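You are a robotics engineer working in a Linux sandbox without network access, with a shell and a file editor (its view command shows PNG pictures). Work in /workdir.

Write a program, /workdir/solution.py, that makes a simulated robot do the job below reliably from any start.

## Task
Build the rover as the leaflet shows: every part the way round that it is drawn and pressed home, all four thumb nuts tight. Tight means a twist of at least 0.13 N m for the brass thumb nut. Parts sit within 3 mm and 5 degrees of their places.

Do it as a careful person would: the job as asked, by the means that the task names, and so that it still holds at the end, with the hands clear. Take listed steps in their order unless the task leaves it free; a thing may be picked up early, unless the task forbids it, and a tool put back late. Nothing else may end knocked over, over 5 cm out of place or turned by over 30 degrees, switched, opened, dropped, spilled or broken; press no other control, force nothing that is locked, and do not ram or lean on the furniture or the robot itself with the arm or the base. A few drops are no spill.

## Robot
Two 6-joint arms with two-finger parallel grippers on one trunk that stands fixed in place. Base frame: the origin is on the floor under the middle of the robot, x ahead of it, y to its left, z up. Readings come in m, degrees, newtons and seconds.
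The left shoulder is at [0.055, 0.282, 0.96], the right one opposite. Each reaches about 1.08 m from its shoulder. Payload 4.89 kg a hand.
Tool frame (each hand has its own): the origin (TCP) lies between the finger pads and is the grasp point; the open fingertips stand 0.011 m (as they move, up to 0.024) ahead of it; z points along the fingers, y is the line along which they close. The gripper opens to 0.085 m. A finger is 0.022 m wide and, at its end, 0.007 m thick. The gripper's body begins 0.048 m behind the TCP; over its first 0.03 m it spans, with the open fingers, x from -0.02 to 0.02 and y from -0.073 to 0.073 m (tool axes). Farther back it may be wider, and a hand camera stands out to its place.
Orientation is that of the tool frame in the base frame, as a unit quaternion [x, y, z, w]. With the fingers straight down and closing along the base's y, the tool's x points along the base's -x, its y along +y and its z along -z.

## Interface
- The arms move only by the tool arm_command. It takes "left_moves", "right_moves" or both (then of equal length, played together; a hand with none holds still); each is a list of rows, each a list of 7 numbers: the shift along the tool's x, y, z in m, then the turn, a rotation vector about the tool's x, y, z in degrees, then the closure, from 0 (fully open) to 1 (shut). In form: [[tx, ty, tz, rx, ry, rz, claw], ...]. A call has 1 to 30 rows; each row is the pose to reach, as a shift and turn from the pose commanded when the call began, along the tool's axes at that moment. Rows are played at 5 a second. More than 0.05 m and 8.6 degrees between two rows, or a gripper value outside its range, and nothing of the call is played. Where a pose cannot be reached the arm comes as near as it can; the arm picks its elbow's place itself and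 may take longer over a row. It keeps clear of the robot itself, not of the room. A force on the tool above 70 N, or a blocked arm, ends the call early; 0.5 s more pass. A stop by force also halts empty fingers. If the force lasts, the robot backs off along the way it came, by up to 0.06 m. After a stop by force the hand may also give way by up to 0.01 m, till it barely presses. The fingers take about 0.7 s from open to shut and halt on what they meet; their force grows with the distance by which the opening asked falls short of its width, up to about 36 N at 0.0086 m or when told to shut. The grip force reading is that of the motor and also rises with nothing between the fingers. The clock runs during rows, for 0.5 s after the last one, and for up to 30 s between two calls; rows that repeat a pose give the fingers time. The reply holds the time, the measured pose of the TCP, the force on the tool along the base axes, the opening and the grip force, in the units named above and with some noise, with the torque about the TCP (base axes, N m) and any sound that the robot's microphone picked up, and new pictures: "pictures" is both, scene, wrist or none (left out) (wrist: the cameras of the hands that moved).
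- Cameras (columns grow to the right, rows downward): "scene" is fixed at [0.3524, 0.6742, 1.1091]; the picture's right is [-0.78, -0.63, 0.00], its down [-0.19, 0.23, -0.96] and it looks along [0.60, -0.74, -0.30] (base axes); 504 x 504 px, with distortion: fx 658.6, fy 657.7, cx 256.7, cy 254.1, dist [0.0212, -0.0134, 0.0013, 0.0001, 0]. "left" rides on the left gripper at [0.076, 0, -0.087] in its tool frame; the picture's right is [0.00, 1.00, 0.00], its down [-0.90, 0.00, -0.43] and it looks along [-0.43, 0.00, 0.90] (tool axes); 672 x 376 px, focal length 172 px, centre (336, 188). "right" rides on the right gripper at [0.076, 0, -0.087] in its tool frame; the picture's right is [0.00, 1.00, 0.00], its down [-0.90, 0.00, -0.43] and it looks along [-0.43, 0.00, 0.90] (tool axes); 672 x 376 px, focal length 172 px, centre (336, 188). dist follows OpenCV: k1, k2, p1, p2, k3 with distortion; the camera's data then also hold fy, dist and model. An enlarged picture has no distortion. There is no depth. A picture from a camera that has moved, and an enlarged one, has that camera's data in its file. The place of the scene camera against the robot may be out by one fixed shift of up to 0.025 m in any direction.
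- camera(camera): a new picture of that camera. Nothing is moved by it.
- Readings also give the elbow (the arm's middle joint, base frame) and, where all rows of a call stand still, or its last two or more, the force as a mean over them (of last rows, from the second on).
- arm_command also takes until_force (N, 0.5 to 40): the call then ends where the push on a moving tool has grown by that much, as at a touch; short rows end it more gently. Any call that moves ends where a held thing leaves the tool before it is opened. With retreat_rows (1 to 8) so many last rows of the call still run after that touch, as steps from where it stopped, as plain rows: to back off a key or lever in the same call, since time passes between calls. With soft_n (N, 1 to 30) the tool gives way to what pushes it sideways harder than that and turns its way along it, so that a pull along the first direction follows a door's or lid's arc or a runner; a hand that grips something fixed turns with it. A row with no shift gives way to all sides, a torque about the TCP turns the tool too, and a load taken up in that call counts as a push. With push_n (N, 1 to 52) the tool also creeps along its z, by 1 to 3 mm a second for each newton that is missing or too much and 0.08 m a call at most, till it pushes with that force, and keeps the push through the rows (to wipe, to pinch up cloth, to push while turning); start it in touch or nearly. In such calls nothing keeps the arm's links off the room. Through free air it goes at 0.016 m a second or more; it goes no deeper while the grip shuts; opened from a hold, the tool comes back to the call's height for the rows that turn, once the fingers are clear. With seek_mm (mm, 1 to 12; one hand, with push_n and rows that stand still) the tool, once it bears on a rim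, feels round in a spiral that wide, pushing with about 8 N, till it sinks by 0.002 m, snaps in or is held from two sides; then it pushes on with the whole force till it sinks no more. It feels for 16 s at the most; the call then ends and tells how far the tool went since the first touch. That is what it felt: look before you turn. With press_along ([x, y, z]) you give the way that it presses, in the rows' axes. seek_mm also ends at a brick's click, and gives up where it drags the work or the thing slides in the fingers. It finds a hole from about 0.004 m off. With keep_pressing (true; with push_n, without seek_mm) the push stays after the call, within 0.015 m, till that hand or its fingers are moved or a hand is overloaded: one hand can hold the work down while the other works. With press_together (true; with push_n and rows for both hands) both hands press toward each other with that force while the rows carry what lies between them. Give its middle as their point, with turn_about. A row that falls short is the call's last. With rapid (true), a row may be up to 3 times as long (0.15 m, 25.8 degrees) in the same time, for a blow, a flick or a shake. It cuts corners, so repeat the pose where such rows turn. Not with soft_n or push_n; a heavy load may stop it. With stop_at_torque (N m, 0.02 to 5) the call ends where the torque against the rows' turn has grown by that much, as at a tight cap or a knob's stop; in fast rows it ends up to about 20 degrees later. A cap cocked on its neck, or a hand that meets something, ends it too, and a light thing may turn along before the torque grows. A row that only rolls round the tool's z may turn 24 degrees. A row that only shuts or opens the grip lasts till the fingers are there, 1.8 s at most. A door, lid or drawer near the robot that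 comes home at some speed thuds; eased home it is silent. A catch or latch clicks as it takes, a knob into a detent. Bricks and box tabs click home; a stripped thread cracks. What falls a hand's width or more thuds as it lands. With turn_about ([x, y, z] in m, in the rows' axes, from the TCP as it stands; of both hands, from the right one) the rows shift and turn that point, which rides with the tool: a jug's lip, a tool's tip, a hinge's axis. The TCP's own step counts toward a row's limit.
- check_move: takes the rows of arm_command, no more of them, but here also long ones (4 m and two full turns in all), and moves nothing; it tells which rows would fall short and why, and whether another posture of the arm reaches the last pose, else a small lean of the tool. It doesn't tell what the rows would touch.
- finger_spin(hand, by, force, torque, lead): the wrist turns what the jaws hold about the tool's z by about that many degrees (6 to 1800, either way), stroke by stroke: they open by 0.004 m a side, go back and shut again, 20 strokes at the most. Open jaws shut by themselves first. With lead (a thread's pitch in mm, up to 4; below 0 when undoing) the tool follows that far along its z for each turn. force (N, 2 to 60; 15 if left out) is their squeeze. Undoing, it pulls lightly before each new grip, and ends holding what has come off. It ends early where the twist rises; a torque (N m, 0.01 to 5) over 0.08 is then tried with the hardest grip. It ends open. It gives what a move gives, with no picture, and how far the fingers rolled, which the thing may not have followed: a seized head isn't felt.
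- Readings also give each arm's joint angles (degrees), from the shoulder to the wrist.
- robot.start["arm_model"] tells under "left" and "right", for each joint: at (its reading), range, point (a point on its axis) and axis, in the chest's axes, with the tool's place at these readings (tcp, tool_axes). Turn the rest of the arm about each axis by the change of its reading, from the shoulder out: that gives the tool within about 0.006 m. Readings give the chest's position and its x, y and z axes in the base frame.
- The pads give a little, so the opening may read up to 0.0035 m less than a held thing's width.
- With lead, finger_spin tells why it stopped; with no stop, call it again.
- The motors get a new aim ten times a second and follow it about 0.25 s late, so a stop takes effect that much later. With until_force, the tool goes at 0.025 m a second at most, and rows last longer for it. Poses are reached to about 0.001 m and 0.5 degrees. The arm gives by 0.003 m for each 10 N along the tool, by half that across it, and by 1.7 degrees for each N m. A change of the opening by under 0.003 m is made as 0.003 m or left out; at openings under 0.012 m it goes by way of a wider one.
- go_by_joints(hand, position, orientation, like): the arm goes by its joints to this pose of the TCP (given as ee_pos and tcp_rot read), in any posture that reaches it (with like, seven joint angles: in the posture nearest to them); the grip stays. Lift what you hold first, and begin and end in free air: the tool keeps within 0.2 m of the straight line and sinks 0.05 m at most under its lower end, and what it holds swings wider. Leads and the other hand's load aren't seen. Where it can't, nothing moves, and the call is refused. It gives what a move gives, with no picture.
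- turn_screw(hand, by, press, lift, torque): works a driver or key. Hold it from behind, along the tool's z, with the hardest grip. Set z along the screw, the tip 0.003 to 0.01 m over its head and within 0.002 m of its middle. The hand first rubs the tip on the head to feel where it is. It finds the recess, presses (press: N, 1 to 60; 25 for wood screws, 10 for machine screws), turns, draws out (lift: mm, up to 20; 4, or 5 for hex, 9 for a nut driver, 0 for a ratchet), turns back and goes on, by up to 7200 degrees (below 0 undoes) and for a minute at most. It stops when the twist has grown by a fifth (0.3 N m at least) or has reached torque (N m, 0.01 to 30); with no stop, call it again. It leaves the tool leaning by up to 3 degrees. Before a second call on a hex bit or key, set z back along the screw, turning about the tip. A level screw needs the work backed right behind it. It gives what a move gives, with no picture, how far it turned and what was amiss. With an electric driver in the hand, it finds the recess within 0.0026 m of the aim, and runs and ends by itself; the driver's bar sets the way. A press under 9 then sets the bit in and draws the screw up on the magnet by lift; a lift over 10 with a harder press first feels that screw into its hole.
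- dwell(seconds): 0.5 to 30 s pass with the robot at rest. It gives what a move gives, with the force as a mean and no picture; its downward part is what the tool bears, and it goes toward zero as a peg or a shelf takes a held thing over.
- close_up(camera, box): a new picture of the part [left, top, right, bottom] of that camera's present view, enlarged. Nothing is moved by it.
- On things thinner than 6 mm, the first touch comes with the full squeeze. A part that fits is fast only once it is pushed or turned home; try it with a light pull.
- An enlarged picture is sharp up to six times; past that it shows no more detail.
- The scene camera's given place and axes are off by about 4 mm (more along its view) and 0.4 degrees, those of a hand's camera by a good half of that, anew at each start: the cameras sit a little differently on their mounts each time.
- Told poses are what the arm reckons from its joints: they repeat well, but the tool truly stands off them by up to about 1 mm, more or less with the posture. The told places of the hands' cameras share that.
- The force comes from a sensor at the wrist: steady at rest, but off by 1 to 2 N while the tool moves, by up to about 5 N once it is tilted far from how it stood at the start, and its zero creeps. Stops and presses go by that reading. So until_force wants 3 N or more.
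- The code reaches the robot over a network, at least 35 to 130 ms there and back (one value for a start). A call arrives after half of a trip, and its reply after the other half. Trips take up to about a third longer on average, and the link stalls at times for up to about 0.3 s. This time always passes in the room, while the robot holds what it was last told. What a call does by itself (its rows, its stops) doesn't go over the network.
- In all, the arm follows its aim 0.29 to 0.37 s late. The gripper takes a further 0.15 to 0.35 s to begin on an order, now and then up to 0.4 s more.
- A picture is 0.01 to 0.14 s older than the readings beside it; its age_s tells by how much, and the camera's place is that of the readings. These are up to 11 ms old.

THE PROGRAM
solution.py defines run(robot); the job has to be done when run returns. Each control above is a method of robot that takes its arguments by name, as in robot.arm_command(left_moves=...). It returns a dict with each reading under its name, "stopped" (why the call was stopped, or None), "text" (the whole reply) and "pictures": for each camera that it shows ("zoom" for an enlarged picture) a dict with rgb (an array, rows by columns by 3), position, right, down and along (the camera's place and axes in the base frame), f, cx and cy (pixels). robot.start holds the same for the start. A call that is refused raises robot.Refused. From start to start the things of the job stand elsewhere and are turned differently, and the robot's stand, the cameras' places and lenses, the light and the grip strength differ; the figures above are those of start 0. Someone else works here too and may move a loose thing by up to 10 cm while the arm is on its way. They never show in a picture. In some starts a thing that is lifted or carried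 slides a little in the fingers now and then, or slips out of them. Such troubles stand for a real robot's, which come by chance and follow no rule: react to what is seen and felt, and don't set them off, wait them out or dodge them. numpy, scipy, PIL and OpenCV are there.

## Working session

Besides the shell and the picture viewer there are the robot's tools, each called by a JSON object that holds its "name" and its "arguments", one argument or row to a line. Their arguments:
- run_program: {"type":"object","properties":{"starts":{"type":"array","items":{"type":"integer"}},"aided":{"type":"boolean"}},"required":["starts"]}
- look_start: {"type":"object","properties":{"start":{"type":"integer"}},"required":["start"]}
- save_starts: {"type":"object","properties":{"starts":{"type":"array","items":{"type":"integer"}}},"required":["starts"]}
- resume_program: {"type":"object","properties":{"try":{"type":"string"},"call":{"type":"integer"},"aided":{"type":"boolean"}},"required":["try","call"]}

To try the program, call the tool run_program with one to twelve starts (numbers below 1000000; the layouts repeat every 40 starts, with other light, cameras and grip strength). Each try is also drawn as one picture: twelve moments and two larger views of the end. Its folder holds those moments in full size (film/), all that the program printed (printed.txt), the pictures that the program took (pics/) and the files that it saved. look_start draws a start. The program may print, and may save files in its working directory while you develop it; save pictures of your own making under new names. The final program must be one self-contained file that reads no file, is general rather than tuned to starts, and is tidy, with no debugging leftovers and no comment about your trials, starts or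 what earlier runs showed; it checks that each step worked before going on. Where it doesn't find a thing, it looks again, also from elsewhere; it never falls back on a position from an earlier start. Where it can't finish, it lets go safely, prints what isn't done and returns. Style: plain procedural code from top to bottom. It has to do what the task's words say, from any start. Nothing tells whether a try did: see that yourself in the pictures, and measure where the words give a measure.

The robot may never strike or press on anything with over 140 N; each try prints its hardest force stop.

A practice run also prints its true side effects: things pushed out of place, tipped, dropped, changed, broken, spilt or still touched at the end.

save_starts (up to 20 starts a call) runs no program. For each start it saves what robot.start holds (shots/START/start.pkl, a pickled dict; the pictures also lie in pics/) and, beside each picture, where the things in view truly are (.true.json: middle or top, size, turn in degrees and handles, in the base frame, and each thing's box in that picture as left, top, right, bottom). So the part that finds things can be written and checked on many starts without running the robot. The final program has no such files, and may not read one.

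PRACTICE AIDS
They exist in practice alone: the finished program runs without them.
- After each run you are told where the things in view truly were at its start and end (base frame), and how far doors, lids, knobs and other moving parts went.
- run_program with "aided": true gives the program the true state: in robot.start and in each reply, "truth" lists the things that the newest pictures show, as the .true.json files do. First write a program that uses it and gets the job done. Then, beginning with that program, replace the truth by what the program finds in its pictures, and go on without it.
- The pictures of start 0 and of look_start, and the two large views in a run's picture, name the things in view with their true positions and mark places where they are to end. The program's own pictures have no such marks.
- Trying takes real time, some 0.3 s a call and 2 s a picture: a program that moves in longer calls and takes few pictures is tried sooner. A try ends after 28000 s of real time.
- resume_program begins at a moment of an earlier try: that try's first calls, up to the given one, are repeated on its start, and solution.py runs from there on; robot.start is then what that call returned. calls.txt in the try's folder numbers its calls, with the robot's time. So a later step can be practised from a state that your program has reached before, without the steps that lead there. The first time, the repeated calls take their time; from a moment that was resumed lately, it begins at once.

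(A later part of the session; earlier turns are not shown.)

```bash
cd /workdir; cat src/d_vision.py src/e_finding.py
```

```text
# ---------------------------------------------------------------- fitting shapes to pictures

MOUNT = np.array([[0, -0.9024, -0.4308, 0.076], [1, 0, 0, 0], [0, -0.4308, 0.9024, -0.087], [0, 0, 0, 1.0]])
CORRECTION = {hand: np.eye(4) for hand in HANDS}

# Per colour: log red/green, log blue/green, log lightness, and how much that lightness varies.
PALETTE = {
    "red": (0.8, 0.0, 4.7, 9),
    "orange": (0.47, -0.55, 4.9, 9),
    "amber": (0.42, -0.9, 4.9, 9),
    "yellow": (0.16, -0.92, 5.0, 9),
    "brass": (0.14, -0.66, 5.0, 9),
    "blue": (-0.35, 0.55, 4.6, 9),
    "teal": (-0.62, 0.07, 5.0, 9),
    "tan": (0.15, -0.16, 5.1, 0.6),
    "white": (0.0, -0.01, 5.35, 0.45),
    "steel": (0.02, -0.03, 4.9, 9),
    "black": (-0.02, 0.04, 4.0, 0.5),
    "": (0.0, 0.0, 4.9, 9),
}
COLOURS = list(PALETTE)
TINTS = np.array(list(PALETTE.values()))[:, :3]
BLACK, NOTHING = COLOURS.index("black"), COLOURS.index("")
TABLE_TINT = np.array([-0.13, 0.11])
GLARE = 5.42


def lens(picture):
    """The camera's pose for a picture."""
    return picture["camera"] @ CORRECTION[picture["hand"]]


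def pixels(picture, points):
    """Where points, given in the camera's frame, fall in the picture."""
    return points[..., :2] / np.maximum(points[..., 2:], 0.005) * picture["f"] + picture["centre"]


def inside(picture, spots, border=3):
    return ((spots > border) & (spots < np.array(picture["rgb"].shape[1::-1]) - border)).all(-1)


def sample(image, spots):
    spots = (spots - 0.5).astype(np.float32)
    return cv2.remap(image, spots[..., 0], spots[..., 1], cv2.INTER_LINEAR, borderMode=cv2.BORDER_REPLICATE)


def tint(rgb):
    logs = np.log(rgb + np.float32(12))
    return np.stack([logs[..., 0] - logs[..., 1], logs[..., 2] - logs[..., 1], np.log(rgb.mean(-1) + np.float32(12))], -1)


def likeness(tints, colour):
    """How well tints suit a colour, from 0 to 1."""
    red, blue, light, spread = PALETTE[colour]
    strength = np.hypot(red, blue)
    off = (tints[..., :2] - [red, blue]) @ turn(Z, heading([red, blue]))[:2, :2]
    if strength > 0.4:
        off[..., 1] *= strength / np.maximum(strength + off[..., 0], strength)
        off[..., 0] = np.minimum(off[..., 0], 0)
    darker = tints[..., 2] - light
    darker = np.maximum(darker, 0) if colour == "black" else np.minimum(darker, 0)
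    widths = 0.06 + strength * np.array([0.25, 0.07])
    like = np.exp(-0.5 * (((off / widths) ** 2).sum(-1) + (darker / spread) ** 2))
    return np.maximum(like, 0.8 * (tints[..., 2] > GLARE)) if colour == "brass" else like


def outline(solids, eye, step):
    """Points on the edges that show from the eye: place, direction, and colour and facing on either side."""
    ends = np.vstack([solid["corners"][solid["edges"]] for solid in solids])
    sides = np.vstack([solid["sides"] for solid in solids])
    front = np.einsum("eij,ej->ei", sides, eye - ends[:, 0]) > 0
    ends = ends[(front[:, 0] != front[:, 1]) | (front[:, 0] & np.concatenate([solid["crisp"] for solid in solids]))]
    along = ends[:, 1] - ends[:, 0]
    total = np.concatenate([[0], np.cumsum(norm(np.cross(along, unit(ends[:, 0] - eye))))])
    place = np.interp(np.arange(step / 2, total[-1], step), total, np.arange(len(total)))
    edge = np.minimum(place.astype(int), len(ends) - 1)
    points, along = ends[edge, 0] + along[edge] * (place - edge)[:, None], unit(along[edge])
    across = unit(np.cross(points - eye, along))
    rays = unit(points - eye + across * np.array([-0.12, 0, 0.12])[:, None, None] * MM)
    depth, which, facing = (v.reshape(3, len(points), -1) for v in cast(solids, eye, rays.reshape(-1, 3)))
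    depth = np.minimum(depth[..., 0], 9.0)
    colour = np.array([COLOURS.index(solid["colour"]) for solid in solids] + [NOTHING])[which[::2, :, 0]]
    flush = (colour[0] == colour[1]) & ((facing[0] * facing[2]).sum(1) > 0.6) & (abs(depth[0] - depth[2]) < MM)
    shows = (depth[1] > norm(points - eye) - 0.2 * MM) & ~flush
    return points[shows], across[shows], colour.T[shows], facing[::2].swapaxes(0, 1)[shows]


def edges_in(picture, solids, pose, spacing):
    """The unhidden outline of solids at a pose, in the camera's frame, with the step in tint expected across it."""
    camera = lens(picture)
    to_camera = inv(camera) @ pose
    distance = np.median([norm(apply(to_camera, solid["middle"])) for solid in solids])
    points, across, colour, facing = outline(solids, inv(to_camera)[:3, 3], spacing * distance / picture["f"])
    points, across = apply(to_camera, points), across @ to_camera[:3, :3].T
    spots = pixels(picture, points)
    keep = inside(picture, spots) & (points[:, 2] > 0.02)
    for blocker, where in picture["blockers"]:
        seen_from = inv(where) @ camera
        for aside in (-0.7 * MM, 0.7 * MM):
            rays = unit(points[keep] + aside * across[keep]) @ seen_from[:3, :3].T
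            keep[keep] = cast(blocker, seen_from[:3, 3], rays)[0] > norm(points[keep]) + 0.3 * MM
    points, across, spots, colour, upward = points[keep], across[keep], spots[keep], colour[keep], facing[keep] @ pose[2, :3]
    step = TINTS[colour[:, 1]] - TINTS[colour[:, 0]]
    dark = colour == BLACK
    step[:, 2] = np.where(dark[:, 0] != dark[:, 1], 1.0 * dark[:, 0] - dark[:, 1], 0)
    alike = colour[:, 0] == colour[:, 1]
    step[alike, 2] = 0.7 * np.diff(np.maximum(upward[alike], 0))[:, 0]
    along = np.cross(across, points)
    tangent = unit(pixels(picture, points + 1e-3 * along) - spots)
    return {"points": points, "spots": spots, "normals": tangent[:, ::-1] * [-1, 1], "colour": colour, "step": step}


def profiles(picture, edges, reach):
    """Across each edge point: offsets in pixels, and how well a real edge there suits the expected one."""
    offsets = np.arange(-reach - 2, reach + 2.1, 0.5)
    spots = edges["spots"][:, None] + edges["normals"][:, None] * offsets[:, None]
    along = edges["normals"][:, None, ::-1] * [1, -1]
    rgb = sum(sample(picture["rgb"], spots + k * along) for k in (-1.5, 0, 1.5)) / 3
    slope = norm(rgb[:, 6:-2] - rgb[:, 2:-6]) / 2
    tints = tint(rgb)
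    step = tints[:, 8:] - tints[:, :-8]
    sure = np.clip(norm(edges["step"]) / 0.35, 0, 1)[:, None]
    step[..., 2] *= np.where(abs(edges["step"][:, 2:]) > 0.1, 1, 0.4)
    suits = np.clip(0.25 + 1.5 * (unit(step) * unit(edges["step"])[:, None]).sum(-1), 0.05, 1)
    suits = np.maximum(suits, 0.7 * (np.maximum(tints[:, 8:, 2], tints[:, :-8, 2]) > GLARE))
    peak = np.zeros(slope.shape)
    peak[:, 1:-1] = (slope[:, 1:-1] >= slope[:, :-2]) & (slope[:, 1:-1] > slope[:, 2:])
    bend = np.minimum(np.roll(slope, 1, 1) - 2 * slope + np.roll(slope, -1, 1), -1e-6)
    exact = offsets[4:-4] + 0.25 * np.clip((np.roll(slope, 1, 1) - np.roll(slope, -1, 1)) / bend, -1, 1)
    faint = np.maximum(slope - 0.8, 0)
    return exact, peak * faint / (faint + 3) * (sure * suits + (1 - sure) * 0.6)


def nudge(twist):
    """The pose for a small shift (m) and turn (radians)."""
    return shift(*twist[:3]) @ turn(twist[3:], np.degrees(1))


def carried(pose):
    """The matrix that carries a small shift and turn from a pose's own axes into those it is given in."""
    spin = pose[:3, :3]
    return np.block([[spin, np.cross(pose[:3, 3], spin.T).T], [np.zeros((3, 3)), spin]])


def edge_term(picture, solids, pose, reach, spacing=5):
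    """Edge candidates for a picture, and how each point's offset changes as the solids move before the camera."""
    edges = edges_in(picture, solids, pose, spacing)
    points, normals = edges["points"], edges["normals"]
    if len(points) < 5:
        return None
    depth = points[:, 2:]
    pull = np.hstack([normals, -(normals * points[:, :2]).sum(1, keepdims=True) / depth]) * picture["f"] / depth
    scale = max(1.0, reach * picture["f"] / np.median(depth))
    offsets, worth = profiles(picture, edges, int(min(max(scale, 3), 40)))
    return {"slopes": np.hstack([pull, np.cross(points, pull)]), "offsets": offsets, "worth": worth, "scale": scale}


def best_step(terms, stiffness, rest):
    """Robust least squares: the unknowns that bring the edge points onto edges, held toward rest by stiffness."""
    step = np.zeros(len(rest))
    for narrow in (0.7, 0.5, 0.35, 0.25, 0.2):
        weights, pulls = stiffness.copy(), stiffness @ (rest - step)
        for term in terms:
            width = max(term["scale"] * narrow, 0.9)
            gaps = term["offsets"] - (term["slopes"] @ step)[:, None]
            worth = term["worth"] * np.exp(-0.5 * (gaps / width) ** 2)
            best = np.arange(len(gaps)), worth.argmax(1)
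            weighed = term["slopes"].T * worth[best] / width**2 * 0.3
            weights += weighed @ term["slopes"]
            pulls += weighed @ gaps[best]
        step += np.linalg.solve(weights, pulls)
    return step


def fit(solids, pose, pictures, reaches=(4, 2, 1), spread=(20, 20, 20, 30, 30, 30), axes=None):
    """The pose, near the given one, at which the solids suit the pictures; spread (mm, degrees) is along axes."""
    axes = placed(np.eye(4) if axes is None else axes, pose[:3, 3])
    stiffness = np.diag(1 / (np.array(spread) * np.repeat([MM, np.radians(1)], 3)) ** 2)
    gone = np.zeros(6)
    for reach in reaches:
        terms = []
        for picture in pictures:
            term = edge_term(picture, solids, pose, reach * MM)
            if term:
                terms.append({**term, "slopes": term["slopes"] @ carried(inv(lens(picture)) @ axes)})
        step = best_step(terms, stiffness, -gone)
        pose, gone = axes @ nudge(step) @ inv(axes) @ pose, gone + step
        axes = placed(axes, pose[:3, 3])
    return pose


# ---------------------------------------------------------------- finding things

# What to look for: per kind its key colour, middle and radius (mm) of the patch of that colour, the axes that may point up.
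LOOKS = {
    "tan tray": ("tan", (0, 0, 5), 110, [Z]),
    "white tray": ("white", (0, 0, 5), 110, [Z]),
    "chassis": ("black", (0, 0, 17), 60, [Z]),
    "deck": ("teal", (0, 0, 3), 55, [Z]),
    "wheel": ("black", (0, 0, 0), 16, [Y, -Z, unit([0, 0.6, 1])]),
    "red motor": ("yellow", (0, 12, 14), 12, [Z, X, -X, -Z]),
    "blue motor": ("yellow", (0, 12, 14), 12, [Z, X, -X, -Z]),
    "battery": ("orange", (0, 6, 10), 14, [Z, X, -X]),
    "board": ("red", (0, 0, 1), 22, [Z, -Z, unit([0.65, 0, 1]), unit([-0.65, 0, 1])]),
    "bumper": ("red", (0, 0, 5), 14, [Z, Y, -Z, unit([0, 1, 0.8])]),
    "sensor": ("blue", (0, -5, 14), 12, [-Y, unit([0, -1, -0.7]), unit([0, -1, 0.5]), Y, Z]),
    "lamp": ("amber", (0, 0, 12), 8, [Y, Z]),
    "nut": ("brass", (0, 0, 7), 9, [Z, -Z, unit([0, 0.55, 1])]),
    "spacer": ("white", (0, 0, 0), 8, [Y]),
}
ROUND = ("wheel", "spacer", "nut", "lamp")
COUNT = {kind: {"wheel": 2, "spacer": 4, "nut": 4}.get(kind, 1) for kind in SHAPES}
LEVEL = ("tan tray", "white tray", "chassis", "leaflet")
SURE = {kind: 0.1 if kind in LEVEL else {"board": 0.18, "spacer": 0.3, "nut": 0.28}.get(kind, 0.25) for kind in SHAPES}
FREE, FLAT = (20, 20, 20, 30, 30, 30), (20, 20, 0.001, 0.001, 0.001, 30)


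@functools.cache
def corners_of(kind):
    points = np.vstack([solid["corners"] for solid in SHAPES[kind]])
    return points[ConvexHull(points).vertices]


def middle_of(kind):
    return (corners_of(kind).min(0) + corners_of(kind).max(0)) / 2


def size_of(kind):
    return norm(corners_of(kind) - middle_of(kind)).max()


def foot(kind, pose):
    return apply(pose, corners_of(kind))[:, 2].min()


def floor_at(things, point):
    """The height of the table, or of the floor of the tray that lies at a point."""
    trays = [apply(inv(thing["pose"]), point) for thing in things if "tray" in thing["kind"]]
    return TABLE + 0.005 * any((abs(spot[:2]) < [0.11, 0.14]).all() for spot in trays)


def along_sight(picture, point, height):
    """The point at a height that the picture shows in the same place."""
    eye = lens(picture)[:3, 3]
    return eye + (point - eye) * (height - eye[2]) / (point[2] - eye[2])


def level_grid(middle, half, cell):
    """Points of a level grid, indexed [x, y]."""
    counts = np.round(np.broadcast_to(half, 2) / cell)
    x, y = np.meshgrid(*(np.arange(-n, n + 1) * cell for n in counts), indexing="ij")
    return middle + np.stack([x, y, 0 * x], -1)


def tints_at(picture, points):
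    """The picture's tints where it shows these points, and whether it does."""
    spots = pixels(picture, apply(inv(lens(picture)), points))
    return tint(sample(picture["rgb"], spots)), inside(picture, spots)


def balance(picture):
    """Log gains for red, green and blue that give the table top its own tint."""
    tints, shown = tints_at(picture, level_grid([0.8, 0, TABLE], (0.2, 0.6), 0.005))
    tints = tints[shown & (tints[..., 2] > 4.5)][:, :2]
    bluish = tints[:, 1] - tints[:, 0]
    usual = np.median(tints[bluish > np.median(bluish)], 0)
    for _ in range(5):
        usual = np.median(tints[norm(tints - usual) < 0.05], 0)
    return 1.1 * np.insert(TABLE_TINT - usual, 1, 0).astype(np.float32)


def balanced(rgb, gains):
    """The picture with the gains applied, but less so where it is nearly white."""
    return rgb * np.exp(gains * np.clip((255 - rgb.mean(-1, keepdims=True)) / 50, 0, 1))


def patches(picture, colour, radius, area):
    """Points where the picture shows a patch of a colour of about that radius, within an area (middle, half size)."""
    cell = max(radius / 8, MM)
    grid = level_grid(area[0], area[1], cell)
    tints, shown = tints_at(picture, grid)
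    like = (likeness(tints, colour) * shown).astype(np.float32)
    blur = [cv2.GaussianBlur(like, (0, 0), k * radius / cell) for k in (0.6, 1.8)]
    stands_out = blur[0] - blur[1]
    peak = (stands_out == ndimage.maximum_filter(stands_out, int(2 * radius / cell) + 1)) & (stands_out > 0.12)
    return grid[peak]


def rings(picture, area, known):
    """Poses of standing spacers, told by their tops: a bright ring round a dark hole."""
    grid = level_grid([*area[0][:2], TABLE + 0.0305], area[1], 0.7 * MM)
    tints, shown = tints_at(picture, grid)
    light = cv2.GaussianBlur(tints[..., 2], (0, 0), 1)
    around = [np.roll(light, (round(6.7 * np.cos(a)), round(6.7 * np.sin(a))), (0, 1)) for a in np.arange(12) * np.pi / 6]
    depth = (np.min(around, 0) - light) * shown * (np.min(around, 0) > 4.9)
    tops = grid[(depth == ndimage.maximum_filter(depth, 9)) & (depth > 0.3)]
    return [shift(*along_sight(picture, top, floor_at(known, top) + 0.028) - 0.014 * Z) for top in tops]


def stereo(kind, picture, point, pictures):
    """The point on a picture's line of sight at which all pictures show a kind's colour best."""
    colour, _, radius, _ = LOOKS[kind]
    points = np.array([along_sight(picture, point, TABLE + height) for height in np.arange(0.005, 0.09, 0.002)])
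    patch = level_grid(np.zeros(3), radius * MM, radius * MM / 3).reshape(-1, 3)
    return points[sum(likeness(tints_at(other, points[:, None] + patch)[0], colour).mean(1) for other in pictures).argmax()]


def all_ways_up(kind):
    heights, around = np.linspace(-1, 1, 50), 2.4 * np.arange(50)
    ups = np.stack([np.sqrt(1 - heights**2) * np.cos(around), np.sqrt(1 - heights**2) * np.sin(around), heights], 1)
    return [turn(X, tilt)[2, :3] for tilt in range(0, 181, 15)] if kind in ROUND else ups


def match(kind, picture, point, floor=None):
    """The poses near a point whose colours suit the picture best, each with its score; on a floor, or else any way up."""
    key, ups = LOOKS[kind][1], LOOKS[kind][3] if floor else all_ways_up(kind)
    solids = SHAPES[kind]
    eye, cell, slack = lens(picture)[:3, 3], max(size_of(kind) / 13, 0.9 * MM), 5
    grid = level_grid(point, 17 * cell, cell)
    tints, shown = tints_at(picture, level_grid(point, (17 + slack) * cell, cell / 2))
    names = sorted({solid["colour"] for solid in solids} - {"", "steel"})
    like = np.stack([np.where(shown, likeness(tints, name), 0.3) for name in names], -1).astype(np.float32)
    like = np.atleast_3d(cv2.GaussianBlur(like, (3, 3), 1))[::2, ::2]
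    labels = np.array([solid["colour"] for solid in solids] + ["-"])
    found = []
    for up in ups:
        rest = swing(up, Z)
        height = point[2] - apply(rest, key)[2] * MM
        if floor:
            height = TABLE if kind in LEVEL else floor + 0.01 * (kind == "deck") - foot(kind, rest)
        scored = []
        yaws = range(-120, -50, 10) if "tray" in kind else range(0, 360, 10)
        for yaw in [0] if kind in ROUND and abs(up[2]) == 1 else yaws:
            pose = turn(Z, yaw) @ rest
            lever = apply(pose, np.array(key) * MM)
            pose = placed(pose, along_sight(picture, point, height + lever[2]) - lever)
            rays = unit(grid - eye).reshape(-1, 3) @ pose[:3, :3]
            seen = labels[cast(solids, apply(inv(pose), eye), rays)[1]].reshape(grid.shape[:2])
            masks = np.stack([seen == name for name in names], -1)
            areas = masks.sum((0, 1))
            rim = np.atleast_3d(cv2.dilate(masks.astype(np.uint8), np.ones((5, 5)))) * ~masks
            weights = (masks / (areas + 1e-9) - 0.7 * rim / (rim.sum((0, 1)) + 1e-9)) * np.sqrt(areas) / np.sqrt(areas).sum()
            scores = cv2.matchTemplate(like, weights.astype(np.float32), cv2.TM_CCORR)
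            offset = (np.array(np.unravel_index(scores.argmax(), scores.shape)) - slack) * cell
            scored.append((scores.max(), shift(*offset) @ pose))
        found.append(max(scored, key=lambda entry: entry[0]))
    return found


def agreement(solids, pose, pictures):
    """How well the pictures bear out solids at a pose: the share of their outline with a fitting edge and colours."""
    total, count, seen = 0.0, 8.0, {}
    for picture in pictures:
        edges = edges_in(picture, solids, pose, 4)
        if len(edges["spots"]) < 5:
            continue
        slack = max(1.0, 0.5 * MM * picture["f"] / np.median(edges["points"][:, 2]))
        offsets, worth = profiles(picture, edges, int(2 * slack))
        good = (worth * np.exp(-0.5 * (offsets / slack) ** 2)).max(1)
        sides = tint(sample(picture["rgb"], edges["spots"][:, None] + (slack + 2) * edges["normals"][:, None] * [[-1], [1]]))
        for index in set(edges["colour"].ravel()) - {NOTHING, COLOURS.index("steel")}:
            here = edges["colour"] == index
            like = np.sqrt(likeness(sides, COLOURS[index]))
            good *= np.where(here, 0.4 + 0.6 * like, 1).prod(1)
            if here.sum() > 8 and (index != BLACK or len(solids) < 5):
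                seen[index] = max(seen.get(index, 0), like[here].mean())
        weight = np.where(edges["colour"][:, 0] == edges["colour"][:, 1], 0.3, 1.0)
        total, count = total + good @ weight, count + weight.sum()
    return total / count * min(1.0, 0.4 + 1.5 * min(seen.values(), default=1))


def showing(pictures, point):
    """The pictures that show a point, of the one hand that sees it best."""
    shown = [p for p in pictures if inside(p, pixels(p, apply(inv(lens(p)), point)), 10)]
    views = [[p for p in shown if p["hand"] == hand] for hand in HANDS]
    return max(views, key=lambda some: sum(norm(lens(p)[:3, 3] - point) ** -3 for p in some))


def settle_on(kind, pose, pictures, known=()):
    """A thing, fitted to the pictures from a guessed pose, with a score for how well they bear it out."""
    pictures = showing(pictures, pose[:3, 3])
    wide = min(size_of(kind) / MM / 7, 12)
    pose = fit(SHAPES[kind], pose, pictures, (wide + 0.5,), FLAT)
    pose = fit(SHAPES[kind], pose, pictures, (wide + 0.5, wide / 2 + 1, 1.5, 1), FLAT if kind in LEVEL else FREE)
    sunk = max(0.0, floor_at(known, pose[:3, 3]) - 2 * MM - foot(kind, pose)) * (kind not in LEVEL + ("deck",))
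    return {"kind": kind, "pose": pose, "score": agreement(SHAPES[kind], pose, pictures) - 20 * sunk}


def explained(things, picture, point, colour):
    """Whether a known thing accounts for a patch of colour at a point."""
    eye = lens(picture)[:3, 3]
    for thing in things:
        solids, back = SHAPES[thing["kind"]], inv(thing["pose"])
        which = cast(solids, apply(back, eye), unit(point - eye)[None] @ back[:3, :3].T)[1][0]
        if which >= 0 and "tray" not in thing["kind"] and (thing["kind"] == "leaflet" or solids[which]["colour"] == colour):
            return True
    return False


def overlap(a, b):
    """Whether the middle of one of two things lies within the box of the other."""
    for one, other in ((a, b), (b, a)):
        point, box = apply(inv(other["pose"]) @ one["pose"], middle_of(one["kind"])), corners_of(other["kind"])
        if not {a["kind"], b["kind"]} & {"deck", *LEVEL} and (point > box.min(0)).all() and (point < box.max(0)).all():
            return True
    return False


def guesses_for(kind, pictures, area, known, tumbled):
    """Rough poses for a kind of thing, the most promising first."""
    colour, _, radius, _ = LOOKS[kind]
    guesses = []
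    for picture in pictures:
        for point in patches(picture, colour, radius * MM, area):
            if explained(known, picture, point, colour):
                continue
            place = (stereo(kind, picture, point, pictures), None) if tumbled else (point, floor_at(known, point))
            guesses += [guess for guess in match(kind, picture, *place) if guess[0] > 0.2]
        if kind == "spacer":
            guesses += [(1, pose) for pose in rings(picture, area, known)]
    if COUNT[kind] > 1 or tumbled:
        reach, spread = ((5, 3), FREE) if tumbled else ((2,), FLAT)
        guesses = sorted(guesses, key=lambda guess: -guess[0])[: 60 if tumbled else None]
        guesses = [(0, fit(SHAPES[kind], pose, showing(pictures, pose[:3, 3]), reach, spread)) for _, pose in guesses]
        guesses = [(agreement(SHAPES[kind], pose, showing(pictures, pose[:3, 3])), pose) for _, pose in guesses]
    return [pose for _, pose in sorted(guesses, key=lambda guess: -guess[0])]


def discover(kind, pictures, area, known, wanted, tumbled=False):
    """Up to so many things of a kind that the pictures show within an area, apart from the known things."""
    tried = []
    for pose in guesses_for(kind, pictures, area, known, tumbled):
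        alike = (norm((pose - old)[:3, 3]) < 0.3 * size_of(kind) and angle(pose[2, :3], old[2, :3]) < 10 for old in tried)
        if len(tried) < 6 + 5 * wanted and not any(alike):
            tried.append(pose)
    found = [settle_on(kind, pose, pictures, known) for pose in tried]
    chosen = []
    for thing in sorted(found, key=lambda thing: -thing["score"]):
        if len(chosen) < wanted and thing["score"] > SURE[kind] and not any(overlap(thing, other) for other in known + chosen):
            chosen.append(thing)
    return chosen


def find_leaflet(tray, pictures):
    """The leaflet stands behind the tan tray and to its left."""
    guesses = [shift(*tray[:3, 3]) @ shift(x, y) @ turn(Z, yaw) for x in (0.18, 0.21) for y in (0.22, 0.26, 0.3) for yaw in (-5, 5)]
    return max((settle_on("leaflet", pose, pictures) for pose in guesses), key=lambda thing: thing["score"])


def calibrate(hand, thing, pictures):
    """Fits a level thing and the place of a hand's camera on its mount together."""
    spread = np.r_[FLAT, [2] * 3, [0.25] * 3] * np.tile(np.repeat([MM, np.radians(1)], 3), 2)
    for reach in (8, 6, 4, 3, 2, 1.5, 1):
        axes = shift(*thing["pose"][:3, 3])
        terms = []
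        for picture in pictures:
            term = edge_term(picture, SHAPES[thing["kind"]], thing["pose"], reach * MM)
            if term:
                terms.append({**term, "slopes": np.hstack([term["slopes"] @ carried(inv(lens(picture)) @ axes), -term["slopes"]])})
        off = np.r_[np.zeros(6), CORRECTION[hand][:3, 3], np.radians(rotvec(CORRECTION[hand]))]
        step = best_step(terms, np.diag(1 / spread**2), -off)
        thing["pose"] = axes @ nudge(step[:6]) @ inv(axes) @ thing["pose"]
        CORRECTION[hand] = CORRECTION[hand] @ nudge(step[6:])
```

```bash
cd /workdir; cat src/f_planning.py src/g_motion.py
```

```text
# ---------------------------------------------------------------- room to move

GROUND_CORNER, GROUND_CELLS = np.array([0.35, -0.65]), np.array([950, 1300])
MARGINS = np.array([0, 1.5, 3, 5, 8, 12], np.float32)
PARKING = {hand: placed(tool_down(0), [0.36, 0.36 * SIDE[hand], 1.1]) for hand in HANDS}
BENCH = {"middle": np.array([0.75, 0, TABLE]), "half width": 1.0}  # narrowed once the trays are found
CHANCE = np.random.default_rng(0)


def cells(points):
    index = np.clip(np.rint((points[..., :2] - GROUND_CORNER) / MM).astype(int), 0, GROUND_CELLS - 1)
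    return index[..., 0], index[..., 1]


def ground_of(things):
    """Height maps of the table with these things on it, widened by each margin and by the size of the arm's joints."""
    heights = np.full(GROUND_CELLS, TABLE, np.float32)
    for thing in things:
        for solid in moved(SHAPES[thing["kind"]], thing["pose"]):
            (x0, x1), (y0, y1) = cells(np.array([solid["corners"].min(0), solid["corners"].max(0)]))
            spots = np.mgrid[x0 : x1 + 1, y0 : y1 + 1].transpose(1, 2, 0) * MM + GROUND_CORNER
            upward = solid["normals"][:, 2] + 1e-9
            levels = (solid["offsets"] - spots @ solid["normals"][:, :2].T) / upward
            top, bottom = levels[..., upward > 0].min(-1), levels[..., upward < 0].max(-1)
            window = heights[x0 : x1 + 1, y0 : y1 + 1]
            np.maximum(window, np.where(top >= bottom, top, 0), out=window)
    discs = [(np.hypot(*np.mgrid[-int(r) : int(r) + 1, -int(r) : int(r) + 1]) <= r).astype(np.uint8) for r in MARGINS]
    return np.stack([cv2.dilate(heights, disc) for disc in discs + [np.ones((101, 101), np.uint8)]], -1)


def clearance(ground, poses, points, upward=1.0):
    """For each pose, the least room (mm, up to the last margin) round these points; room under them counts upward times."""
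    rooms = np.full(len(poses), MARGINS[-1])
    for first in range(0, len(poses), 500):
        spots = apply(poses[first : first + 500], points)
        x, y = cells(spots)
        near = np.nonzero(spots[..., 2] - ground[x, y, -2] < MARGINS[-1] * MM)
        over = (spots[near][:, 2:] - ground[x[near], y[near], :-1]) / MM
        np.minimum.at(rooms, first + near[0], np.minimum(upward * over, MARGINS).max(1))
    return rooms


@functools.cache
def gripper_points(width, gap):
    """Points on the fingertips and on the rest of the gripper, opened by a gap on either side of a width (mm)."""
    opening = min(round(width + 2 * gap), 85)
    solids = moved(gripper_shape(opening), shift(0, 0, (fingertip(width) - fingertip(opening)) * MM))
    tips = skin(solids[:4], 3 * MM)
    rest = np.vstack([skin(solids[2:-5], 7 * MM), skin(solids[-5:], 12 * MM)])
    return tips[tips[:, 2] > (fingertip(width) - 24) * MM], rest[rest[:, 2] < (fingertip(width) - 24) * MM]


def crowding(ground, tools, width, gap=2.5):
    """How cramped the gripper is at each pose; infinite where it would touch something."""
    tips, rest = gripper_points(width, gap)
    room = clearance(ground, tools, tips, 2.0)
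    cost = np.where(room > 1.2, 3 / np.maximum(room, 1), np.inf)
    room = clearance(ground, tools[cost < np.inf], rest)
    cost[cost < np.inf] += np.where(room > 3.5, 8 / np.maximum(room, 1), np.inf)
    return cost


def strain(ground, hand, tools, slack=0.0):
    """How awkward each pose is for an arm; infinite where it is out of reach or the wrist would touch something."""
    arm = posture(hand, tools)
    joints = arm["joints"]
    aside = SIDE[hand] * (joints[..., 1] - BENCH["middle"][1])
    free = joints[..., 2] - ground[(*cells(joints), -1)] > 0.065 - 0.005 * slack
    free &= (aside > -0.3 - 0.05 * slack) & (aside < BENCH["half width"] + 0.015 * slack)
    free &= norm((joints - PARKING[OTHER[hand]][:3, 3])[..., :2]) > 0.25 - 0.04 * slack
    able = (arm["stretch"] < 0.803 + 0.009 * slack) & (arm["stretch"] > 0.25)
    able &= (abs(arm["yaw"]) < 62 + 4 * slack) & (abs(arm["roll"]) < 168 + 8 * slack)
    cost = (np.maximum(arm["stretch"] - 0.74, 0) / 0.06) ** 2 + 0.5 * (arm["roll"] / 160) ** 2 + np.maximum(-aside[..., 0], 0) / 0.25
    return np.where(able & free.all(-1), cost, np.inf)


# ---------------------------------------------------------------- choosing grasps

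# Per kind: the axis that the fingers close along, the width there and the middle of the hold (mm).
GRIPS = {
    "chassis": [(X, 32, (0, -12, 20)), (Y, 54, (0, -26, 20))],
    "bumper": [(Y, 15, (0, 0, 6)), (Z, 18, (0, 0, 3)), (Z, 18, (14, 0, 3)), (Z, 18, (-14, 0, 3))],
    "battery": [(X, 26, (0, 0, 8.5)), (Z, 17, (0, 0, 8.5)), (Y, 48, (0, 0, 8.5))],
    "red motor": [(X, 19, (0, 6, 11)), (X, 19, (0, 22, 11)), (Z, 22.5, (0, 8, 11)), (Y, 66, (0, 0, 11))],
    "wheel": [(X, 56, (0, 0, 0))],
    "spacer": [(X, 12.9, (0, 0, 0)), (X, 12.9, (0, 0, 8)), (X, 12.9, (0, 0, -8))],
    "deck": [(X, 17.4, (0, -2, 9)), (Y, 45.4, (0, -6, 9))],
    "nut": [(X, 19.8, (0, 0, 6.7))],
    "board": [(X, 42.2, (0, -2, 4)), (Y, 59, (0, -0.5, 2))],
    "lamp": [(X, 17.8, (0, 0, 6))],
    "sensor": [(X, 44.8, (0, -3, 14)), (Y, 13.5, (0, 1.5, 14))],
}
GRIPS["blue motor"] = GRIPS["red motor"]
# Per kind: the axes that may point up while it is put down to be taken anew.
RESTS = {"bumper": [Y, X, -X], "spacer": [Z, Y], "nut": [Z, Y], "lamp": [Y], "wheel": [Y, -Z], "sensor": [-Y, Y]}
RESTS.update({kind: [Z, X, -X] for kind in ("battery", "red motor", "blue motor")})
REGRASP = 6.0


def twins(kind, pose):
    """The poses at which a part looks and fits the same as at this one, beginning with its x axis level."""
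    if kind not in ROUND:
        return [pose, pose @ turn(Z, 180)] if kind == "bumper" else [pose]
    pose = pose @ turn(Z, heading(pose[2, :2]) + 90) if abs(pose[2, 2]) < 0.999 else pose
    ends = [pose, pose @ turn(X, 180)] if kind == "spacer" else [pose]
    return [end @ turn(Z, roll) for end in ends for roll in range(0, 360, 15)]


@functools.cache
def grasps_for(kind):
    """Ways to hold a part: tool poses in its frame, widths (mm) and how poor each hold is."""
    surface = skin(SHAPES[kind], 1.5 * MM)
    poses, widths, costs = [], [], []
    for axis, width, middle in GRIPS[kind]:
        second_best = 2.0 * (kind not in ("chassis", "bumper") and width != GRIPS[kind][0][1])
        tip, base = fingertip(width), shift(*np.array(middle) * MM) @ swing(Y, axis)
        points = apply(inv(base), surface) / MM
        points = points[norm(points) < 70]
        beyond = abs(points[:, 1]) - width / 2
        faces = [(abs(beyond) < 0.8) & (side * points[:, 1] > 0) & (norm(points[:, ::2]) < 11) for side in (-1, 1)]
        for tilt, aside, depth in itertools.product(range(0, 360, 15), (-6, 0, 6), (1.5, 3, 4.5, 7, 10)):
            local = turn(Y, tilt) @ shift(aside * MM, 0, (depth - tip) * MM)
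            x, _, z = abs(apply(inv(local), points * MM).T[0]) / MM, *apply(inv(local), points * MM).T[1:] / MM
            fingers = (x < 12) & ((beyond < 11) & (z < tip + 1.2) | (beyond < 17) & (z < tip - 5))
            links = (x < 19) & (beyond < 37) & (z < tip - 37)
            touched = (beyond > 0.8) & (fingers | links) | (x < 40) & (z < -44)
            cover = min(((x < 10.5) & (z < tip - 0.5))[face].mean() for face in faces)
            if cover > 0.35 and not touched.any():
                poses += [base @ local, base @ local @ turn(Z, 180)]
                widths += [width] * 2
                costs += [second_best + 3 * (1 - cover) ** 2 + abs(aside) / 15 + norm(np.array(middle) - middle_of(kind) / MM) / 40] * 2
    return np.array(poses), np.array(widths), np.array(costs)


def hold_costs(kind, poses, ground, leaning):
    """The cost of each grasp with each hand for a part at each pose; leaning is the tool's tilt that costs one."""
    grasps, widths, _ = grasps_for(kind)
    tools = np.array(poses)[:, None] @ grasps
    tilt = angle(tools[..., :3, 2], -Z)
    costs = np.full((2, *tilt.shape), np.inf)
    fair = (tilt < 61) & (abs(tools[..., 2, 1]) < 0.6)
    for index, hand in enumerate(HANDS):
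        raised = strain(ground, hand, shift(0, 0, 0.04) @ tools[fair], 0.8) < np.inf
        costs[index][fair] = np.where(raised, strain(ground, hand, tools[fair]), np.inf)
    for width in set(widths):
        these = (costs.min(0) < np.inf) & (widths == width)
        costs[:, these] += crowding(ground, tools[these], width)
    return (costs + (tilt / leaning) ** 2 + 3 * abs(tools[..., 2, 1])).transpose(1, 0, 2)


def way_stations(kind, things, ground, spins):
    """Poses with these orientations at which a part can be put down on free and level places, to be taken anew."""
    grid = level_grid(BENCH["middle"], (0.13, 0.38), 0.01).reshape(-1, 3)
    bumpy = cv2.Laplacian(ground[..., 0], cv2.CV_32F) != 0
    low, tall = (cv2.distanceTransform(np.uint8(~taken), cv2.DIST_L2, 3)[cells(grid)] * MM for taken in (bumpy, ground[..., 0] > 0.765))
    room = np.minimum(low - size_of(kind), 0.025) + 0.3 * np.minimum(tall, 0.12) - 0.1 * np.maximum(grid[:, 0] - 0.7, 0)
    room[(low < min(size_of(kind) + 0.005, 0.05)) | (ground[(*cells(grid), 0)] > TABLE + 0.006)] = -np.inf
    poses = []
    for side in (-0.2, 0.2, 0, -0.1, 0.1):
        spot = grid[np.argmax(room - 0.25 * abs(grid[:, 1] - side))]
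        if room.max() > -np.inf:
            for spin, yaw in itertools.product(spins, range(0, 360, 30)):
                rest = placed(turn(Z, yaw) @ spin, 0)
                middle = apply(rest, middle_of(kind))
                poses.append(shift(*spot[:2] - middle[:2], floor_at(things, spot) - foot(kind, rest)) @ rest)
        room[norm(grid - spot) < 0.08] = -np.inf
    return poses


def next_move(thing, goals, things, dearness=0.0, variety=0.0):
    """The first pick and place on the easiest way to take a thing to one of the goals; variety shuffles the grasps."""
    kind = thing["kind"]
    others = [other for other in things if other is not thing]
    ground = ground_of(others)
    grasps, widths, poor = grasps_for(kind)
    poor = poor + variety * CHANCE.random(len(poor))
    starts = twins(kind, thing["pose"])
    taking = hold_costs(kind, starts, ground, 45) + poor
    leaving = hold_costs(kind, goals, ground, 30) + np.reshape(dearness, (-1, 1, 1))
    if kind == "nut":
        leaving[:, :, (norm(grasps[:, :2, 3]) > 0.1 * MM) | (grasps[:, 2, 2] > 0)] = np.inf
    targets = list(goals)
    if (taking.min(0) + leaving.min(0)).min() > 2 * REGRASP and kind != "chassis":
        stations = way_stations(kind, others, ground, [swing(up, Z) for up in RESTS.get(kind, [Z])])
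        holding = hold_costs(kind, stations, ground, 45) if stations else leaving[:0]
        direct = leaving
        for _ in range(3):
            onward = (holding + poor + leaving.min(0)).min((1, 2))
            leaving = np.vstack([direct, holding + onward[:, None, None] + REGRASP])
        targets += stations
    total = taking.min(0) + leaving.min(0)
    hand, grasp = np.unravel_index(total.argmin(), total.shape)
    if total[hand, grasp] == np.inf:
        return None
    target = leaving[:, hand, grasp].argmin()
    return {
        "hand": HANDS[hand],
        "from": starts[taking[:, hand, grasp].argmin()],
        "to": targets[target],
        "goal": target if target < len(goals) else None,
        "grasp": grasps[grasp],
        "width": widths[grasp],
        "cost": total[hand, grasp],
    }


# ---------------------------------------------------------------- the rover, as the leaflet has it


def seat(x, y, z, spin=np.eye(4)):
    return shift(x * MM, y * MM, z * MM) @ spin


# Per step: the kind of part, its seats in the chassis' frame, and how deep (mm) it goes into them.
STEPS = [
    ("battery", [seat(0, -26, 17)], 6),
    ("bumper", [seat(0, 76, 24)], 6),
    ("red motor", [seat(41, -26, 17)], 6),
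    ("blue motor", [seat(-41, -26, 17)], 6),
    ("wheel", [seat(side * 66, -6, 28.4, turn(Y, side * 90)) for side in (-1, 1)], 11),
    ("spacer", [seat(x, y, 31) for x, y in POSTS], 36),
    ("deck", [seat(0, -8, 45)], 8),
    ("nut", [seat(x, y, 48) for x, y in POSTS], 5),
    ("board", [seat(0, -14, 59)], 10),
    ("sensor", [seat(0, 62, 56)], 7),
    ("lamp", [seat(0, -72, 55)], 6),
]


def building_sites(chassis, things):
    """Poses for the chassis that leave room for the wheels and put it in easy reach, with their costs."""
    ground = ground_of([thing for thing in things if thing is not chassis])
    middle = BENCH["middle"]
    poses = [shift(*spot) @ turn(Z, yaw) for spot in level_grid(middle, (0.12, 0.08), 0.01).reshape(-1, 3) for yaw in range(-180, 1, 15)]
    poses = np.array([chassis["pose"]] + poses)
    footprint = level_grid([0, 0, 0.008], (0.054, 0.088), 0.006).reshape(-1, 3)
    footprint = np.vstack([footprint, level_grid([0, -0.006, 0.004], (0.096, 0.03), 0.006).reshape(-1, 3)])
    room = clearance(ground, poses, footprint, 20.0)
    costs = np.where(room > 1, 12 / np.maximum(room, 1), np.inf)
    costs += np.maximum(middle[0] - 0.15 - apply(poses, footprint)[..., 0].min(1), 0) / 0.01
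    costs += np.maximum(poses[:, 0, 3] - middle[0] + 0.02, 0) / 0.05
    for x, y in POSTS:
        tools = tool_down(0) + np.zeros((len(poses), 1, 1))
        tools[:, :3, 3] = apply(poses, np.array([x, y, 100]) * MM)
        left, right = (np.minimum(strain(ground, hand, tools), 3) for hand in HANDS)
        costs += 0.15 * left + 0.35 * right + 2 * (np.minimum(left, right) > 1)
    costs += np.maximum(-poses[:, 0, 1], 0) * 10
    costs[1:] += 1
    best = np.argsort(costs)[:60]
    return list(poses[best]), costs[best]


# ---------------------------------------------------------------- moving the arms

NOW = {}  # the robot and its latest readings
CLAW = {hand: 0.0 for hand in HANDS}
HELD = {hand: None for hand in HANDS}  # the part in each hand, with its pose in the tool's frame
GAINS = {hand: np.zeros(3, np.float32) for hand in HANDS}
THINGS = []  # all that is known to be on the table; the chassis stands for the rover as far as it is built
SOUNDS = []  # the snaps and pops of the catches, in the order heard
STILL = np.eye(4)


class Trouble(Exception):
    """An attempt that went wrong."""


def ask(control, **arguments):
    """Calls one of the robot's controls, keeps the readings and sees that no part has got away."""
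    try:
        NOW.update(getattr(NOW["robot"], control)(**arguments))
    except NOW["robot"].Refused as refusal:
        raise Trouble(f"the robot refused: {refusal}") from None
    SOUNDS.extend(re.findall("snap|pop", " ".join(re.findall("heard:.*", NOW["text"]))))
    for hand, load in HELD.items():
        if load and opening(hand) < load["width"] - 4:
            load["width"] = opening(hand)
            HELD[hand] = load if opening(hand) > 2 else None
            NOW["lost at"] = placed(tool(hand), [*tool(hand)[:2, 3], TABLE + 0.02])[:3, 3]
            raise Trouble(f"the {load['kind']} slipped in the fingers")
    return NOW["stopped"]


def tool(hand):
    pose = shift(*NOW[hand + "_ee_pos"])
    pose[:3, :3] = Rotation.from_quat(NOW[hand + "_tcp_rot"]).as_matrix()
    return pose


def opening(hand):
    return NOW[hand + "_opening"] / MM


def rows(hand, steps):
    return {hand + "_moves": [[*step[:3, 3].tolist(), *rotvec(step).tolist(), CLAW[hand]] for step in steps]}


def act(hand, steps, **options):
    """Plays steps that are given in the tool's frame; returns why they were stopped, if they were."""
    return ask("arm_command", pictures="none", **rows(hand, steps), **options)


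def play(paths, **options):
    """Moves hands together through their lists of poses; returns why they were stopped, if they were."""
    count = max(len(path) for path in paths.values())
    paths = {hand: [tool(hand), *path, *path[-1:] * (count - len(path))] for hand, path in paths.items()}
    for first in range(0, count, 30):
        moves = {}
        for hand, path in paths.items():
            moves.update(rows(hand, inv(path[first]) @ np.array(path[first + 1 : first + 31])))
        if ask("arm_command", pictures="none", **moves, **options):
            break
    return NOW["stopped"]


def grip(hand, width):
    """Sets the fingers to a width in mm; zero shuts them with full force."""
    CLAW[hand] = closure(width)
    act(hand, [STILL])


def sweep(hand, start, end, step, degrees=8.0, eased=False):
    """Poses on the straight way to the end, with the wrist rolling the way round that it can."""
    change = inv(start) @ end
    tip = swing(Z, change[:3, 2])
    twist = heading((inv(tip) @ change)[:3, 0])
    twist += 360 * round((posture(hand, end)["roll"] - posture(hand, start)["roll"] - twist) / 360)
    length = max(norm(change[:3, 3]) / step, np.hypot(norm(rotvec(tip)), twist) / degrees)
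    shares = np.linspace(0, 1, int(np.ceil(length * (1.5 if eased else 1) + 0.01)) + 1)[1:]
    shares = shares**2 * (3 - 2 * shares) if eased else shares
    return [placed(start @ turn(rotvec(tip), s) @ turn(Z, twist * s), apply(start, s * change[:3, 3])) for s in shares]


def outer_points(hand):
    """Points that bound the gripper and what it holds."""
    points = [solid["corners"] for solid in gripper_shape(85) + gripper_shape(0)[:2]]
    if HELD[hand]:
        points.append(apply(HELD[hand]["pose"], corners_of(HELD[hand]["kind"])))
    return np.vstack(points)


def airspace():
    """Height maps of what the arms must pass over on their way: the leaflet, and all else up to the tallest thing."""
    tops = [apply(thing["pose"], corners_of(thing["kind"]))[:, 2].max() for thing in THINGS if thing["kind"] != "leaflet"]
    return NOW["leaflet"], max([TABLE + 0.06, *tops]) + 0.015


def aloft(hand, tools):
    """Whether the arm can take each of these poses, well clear of all things."""
    ground, roof = airspace()
    spots = apply(np.array(tools), outer_points(hand))
    clear = (spots[..., 2] > np.maximum(ground[(*cells(spots), -1)] - 0.04, roof)).all(1)
    return clear & (strain(ground, hand, np.array(tools), 1.0) < np.inf)


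def route(hand, goal):
    """Rapid rows to a pose: up, across at a safe height and down."""
    start = tool(hand)
    shoulder = np.array([0.06, 0.42 * SIDE[hand], 0])
    for rise, reach in sorted(itertools.product(np.arange(0.8, 1.15, 0.01), np.arange(1.1, 0.6, -0.03)), key=lambda p: p[0] - p[1]):
        ends = []
        for pose in (start, goal):
            out = (pose[:3, 3] - shoulder) * [1, 1, 0]
            ends.append(placed(pose, shoulder + unit(out) * min(norm(out), reach) + Z * max(pose[2, 3], rise)))
        if aloft(hand, ends).all() and aloft(hand, sweep(hand, *ends, 0.04, 15)).all():
            break
    else:
        raise Trouble("no clear way for the arm")
    path = []
    for a, b, step in ((start, ends[0], 0.04), (*ends, 0.06 if HELD[hand] else 0.12), (ends[1], goal, 0.04)):
        if abs(a - b).max() > 1e-4:
            path += sweep(hand, a, b, step, 24, eased=True)
    return path + [goal]


def travel(**goals):
    """Takes hands to poses through free air; a hand that has no pose gets out of the way."""
    for hand in HANDS:
        if hand not in goals and norm((tool(hand) - PARKING[hand])[:3, 3]) > 0.03:
            goals[hand] = PARKING[hand]
    stopped = play({hand: route(hand, goal) for hand, goal in goals.items()}, rapid=True)
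    if stopped or any(norm((tool(hand) - goal)[:3, 3]) > 0.012 for hand, goal in goals.items()):
        raise Trouble("the arm did not get there")


def glide(hand, goal, step=0.02, **options):
    """A short, straight move."""
    return play({hand: sweep(hand, tool(hand), goal, step)}, **options)


def feel_along(hand, poses, force):
    """Goes slowly through poses, till the tool touches something with a force."""
    starts = [tool(hand), *poses]
    return play({hand: [pose for a, b in zip(starts, poses) for pose in sweep(hand, a, b, 0.005, 3)]}, until_force=force)


# ---------------------------------------------------------------- looking


def picture_of(hand, box):
    """An enlarged picture of a part of a hand camera's view."""
    shot = NOW["robot"].close_up(camera=hand, box=[float(side) for side in box])["pictures"]["zoom"]
    camera = shift(*shot["position"])
    camera[:3, :3] = Rotation.from_matrix(np.stack([shot["right"], shot["down"], shot["along"]], 1)).as_matrix()
    return {
        "hand": hand,
        "camera": camera,
        "f": shot["f"],
        "centre": np.array([shot["cx"], shot["cy"]]),
        "rgb": balanced(cv2.GaussianBlur(shot["rgb"].astype(np.float32), (0, 0), 0.7), GAINS[hand]),
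        "blockers": [(gripper_shape(round(opening(hand))), tool(hand))],
    }


def snap(hand, point, radius):
    """An enlarged picture of what lies within a radius of a point."""
    seen = apply(inv(tool(hand) @ MOUNT), point)
    whole = np.array([336, 188])
    half = whole * np.clip(172 * radius / seen[2] / 188, 1 / 6, 1)
    middle = np.clip(whole + 172 * seen[:2] / seen[2], half, 2 * whole - half)
    return picture_of(hand, [*middle - half, *middle + half])


def panorama(hand):
    """Four enlarged pictures of the view above the fingers, joined into one."""
    def joined(a, b, axis):
        gain = np.sqrt(np.median((a.take(-1, axis) + 1) / (b.take(0, axis) + 1)))
        return np.concatenate([a / gain, b * gain], axis)

    tiles = [picture_of(hand, [u, v, u + 192, v + 107]) for v in (0, 107) for u in (144, 336)]
    a, b, c, d = (tile["rgb"] for tile in tiles)
    return {**tiles[0], "rgb": joined(joined(a, b, 1), joined(c, d, 1), 0)}


def views_of(hand, point, radius, count, distance=0.2):
    """Pictures of a place from several sides."""
    toward = heading(point - [0.06, 0.42 * SIDE[hand], 0])
    tools = np.array([tool_down(yaw, lean, toward) for lean in (0, 12, 24, 36) for yaw in range(0, 360, 15)])
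    tools = np.array([placed(pose, point - apply(pose @ MOUNT, far * Z)) for far in (distance, distance + 0.05) for pose in tools])
    sights, rolls = (tools @ MOUNT)[:, :3, 2], posture(hand, tools)["roll"]
    costs = np.where(aloft(hand, tools), strain(NOW["leaflet"], hand, tools), np.inf) + angle(tools[:, :3, 2], -Z) / 30
    costs += np.maximum(angle(sights, -Z) - 35, 0) / 10 + (norm(tools[:, :3, 3] - point) - distance) / 0.03
    if costs.min() == np.inf:
        raise Trouble("the place is out of reach")
    CLAW[hand] = CLAW[hand] if HELD[hand] else 0.0
    pictures = []
    for _ in range(count):
        best = np.argmin(costs + abs(rolls - posture(hand, tool(hand))["roll"]) / 200)
        costs += np.maximum(44 - angle(sights, sights[best]), 0) / 6
        travel(**{hand: tools[best]})
        pictures.append(snap(hand, point, radius))
    return pictures
```

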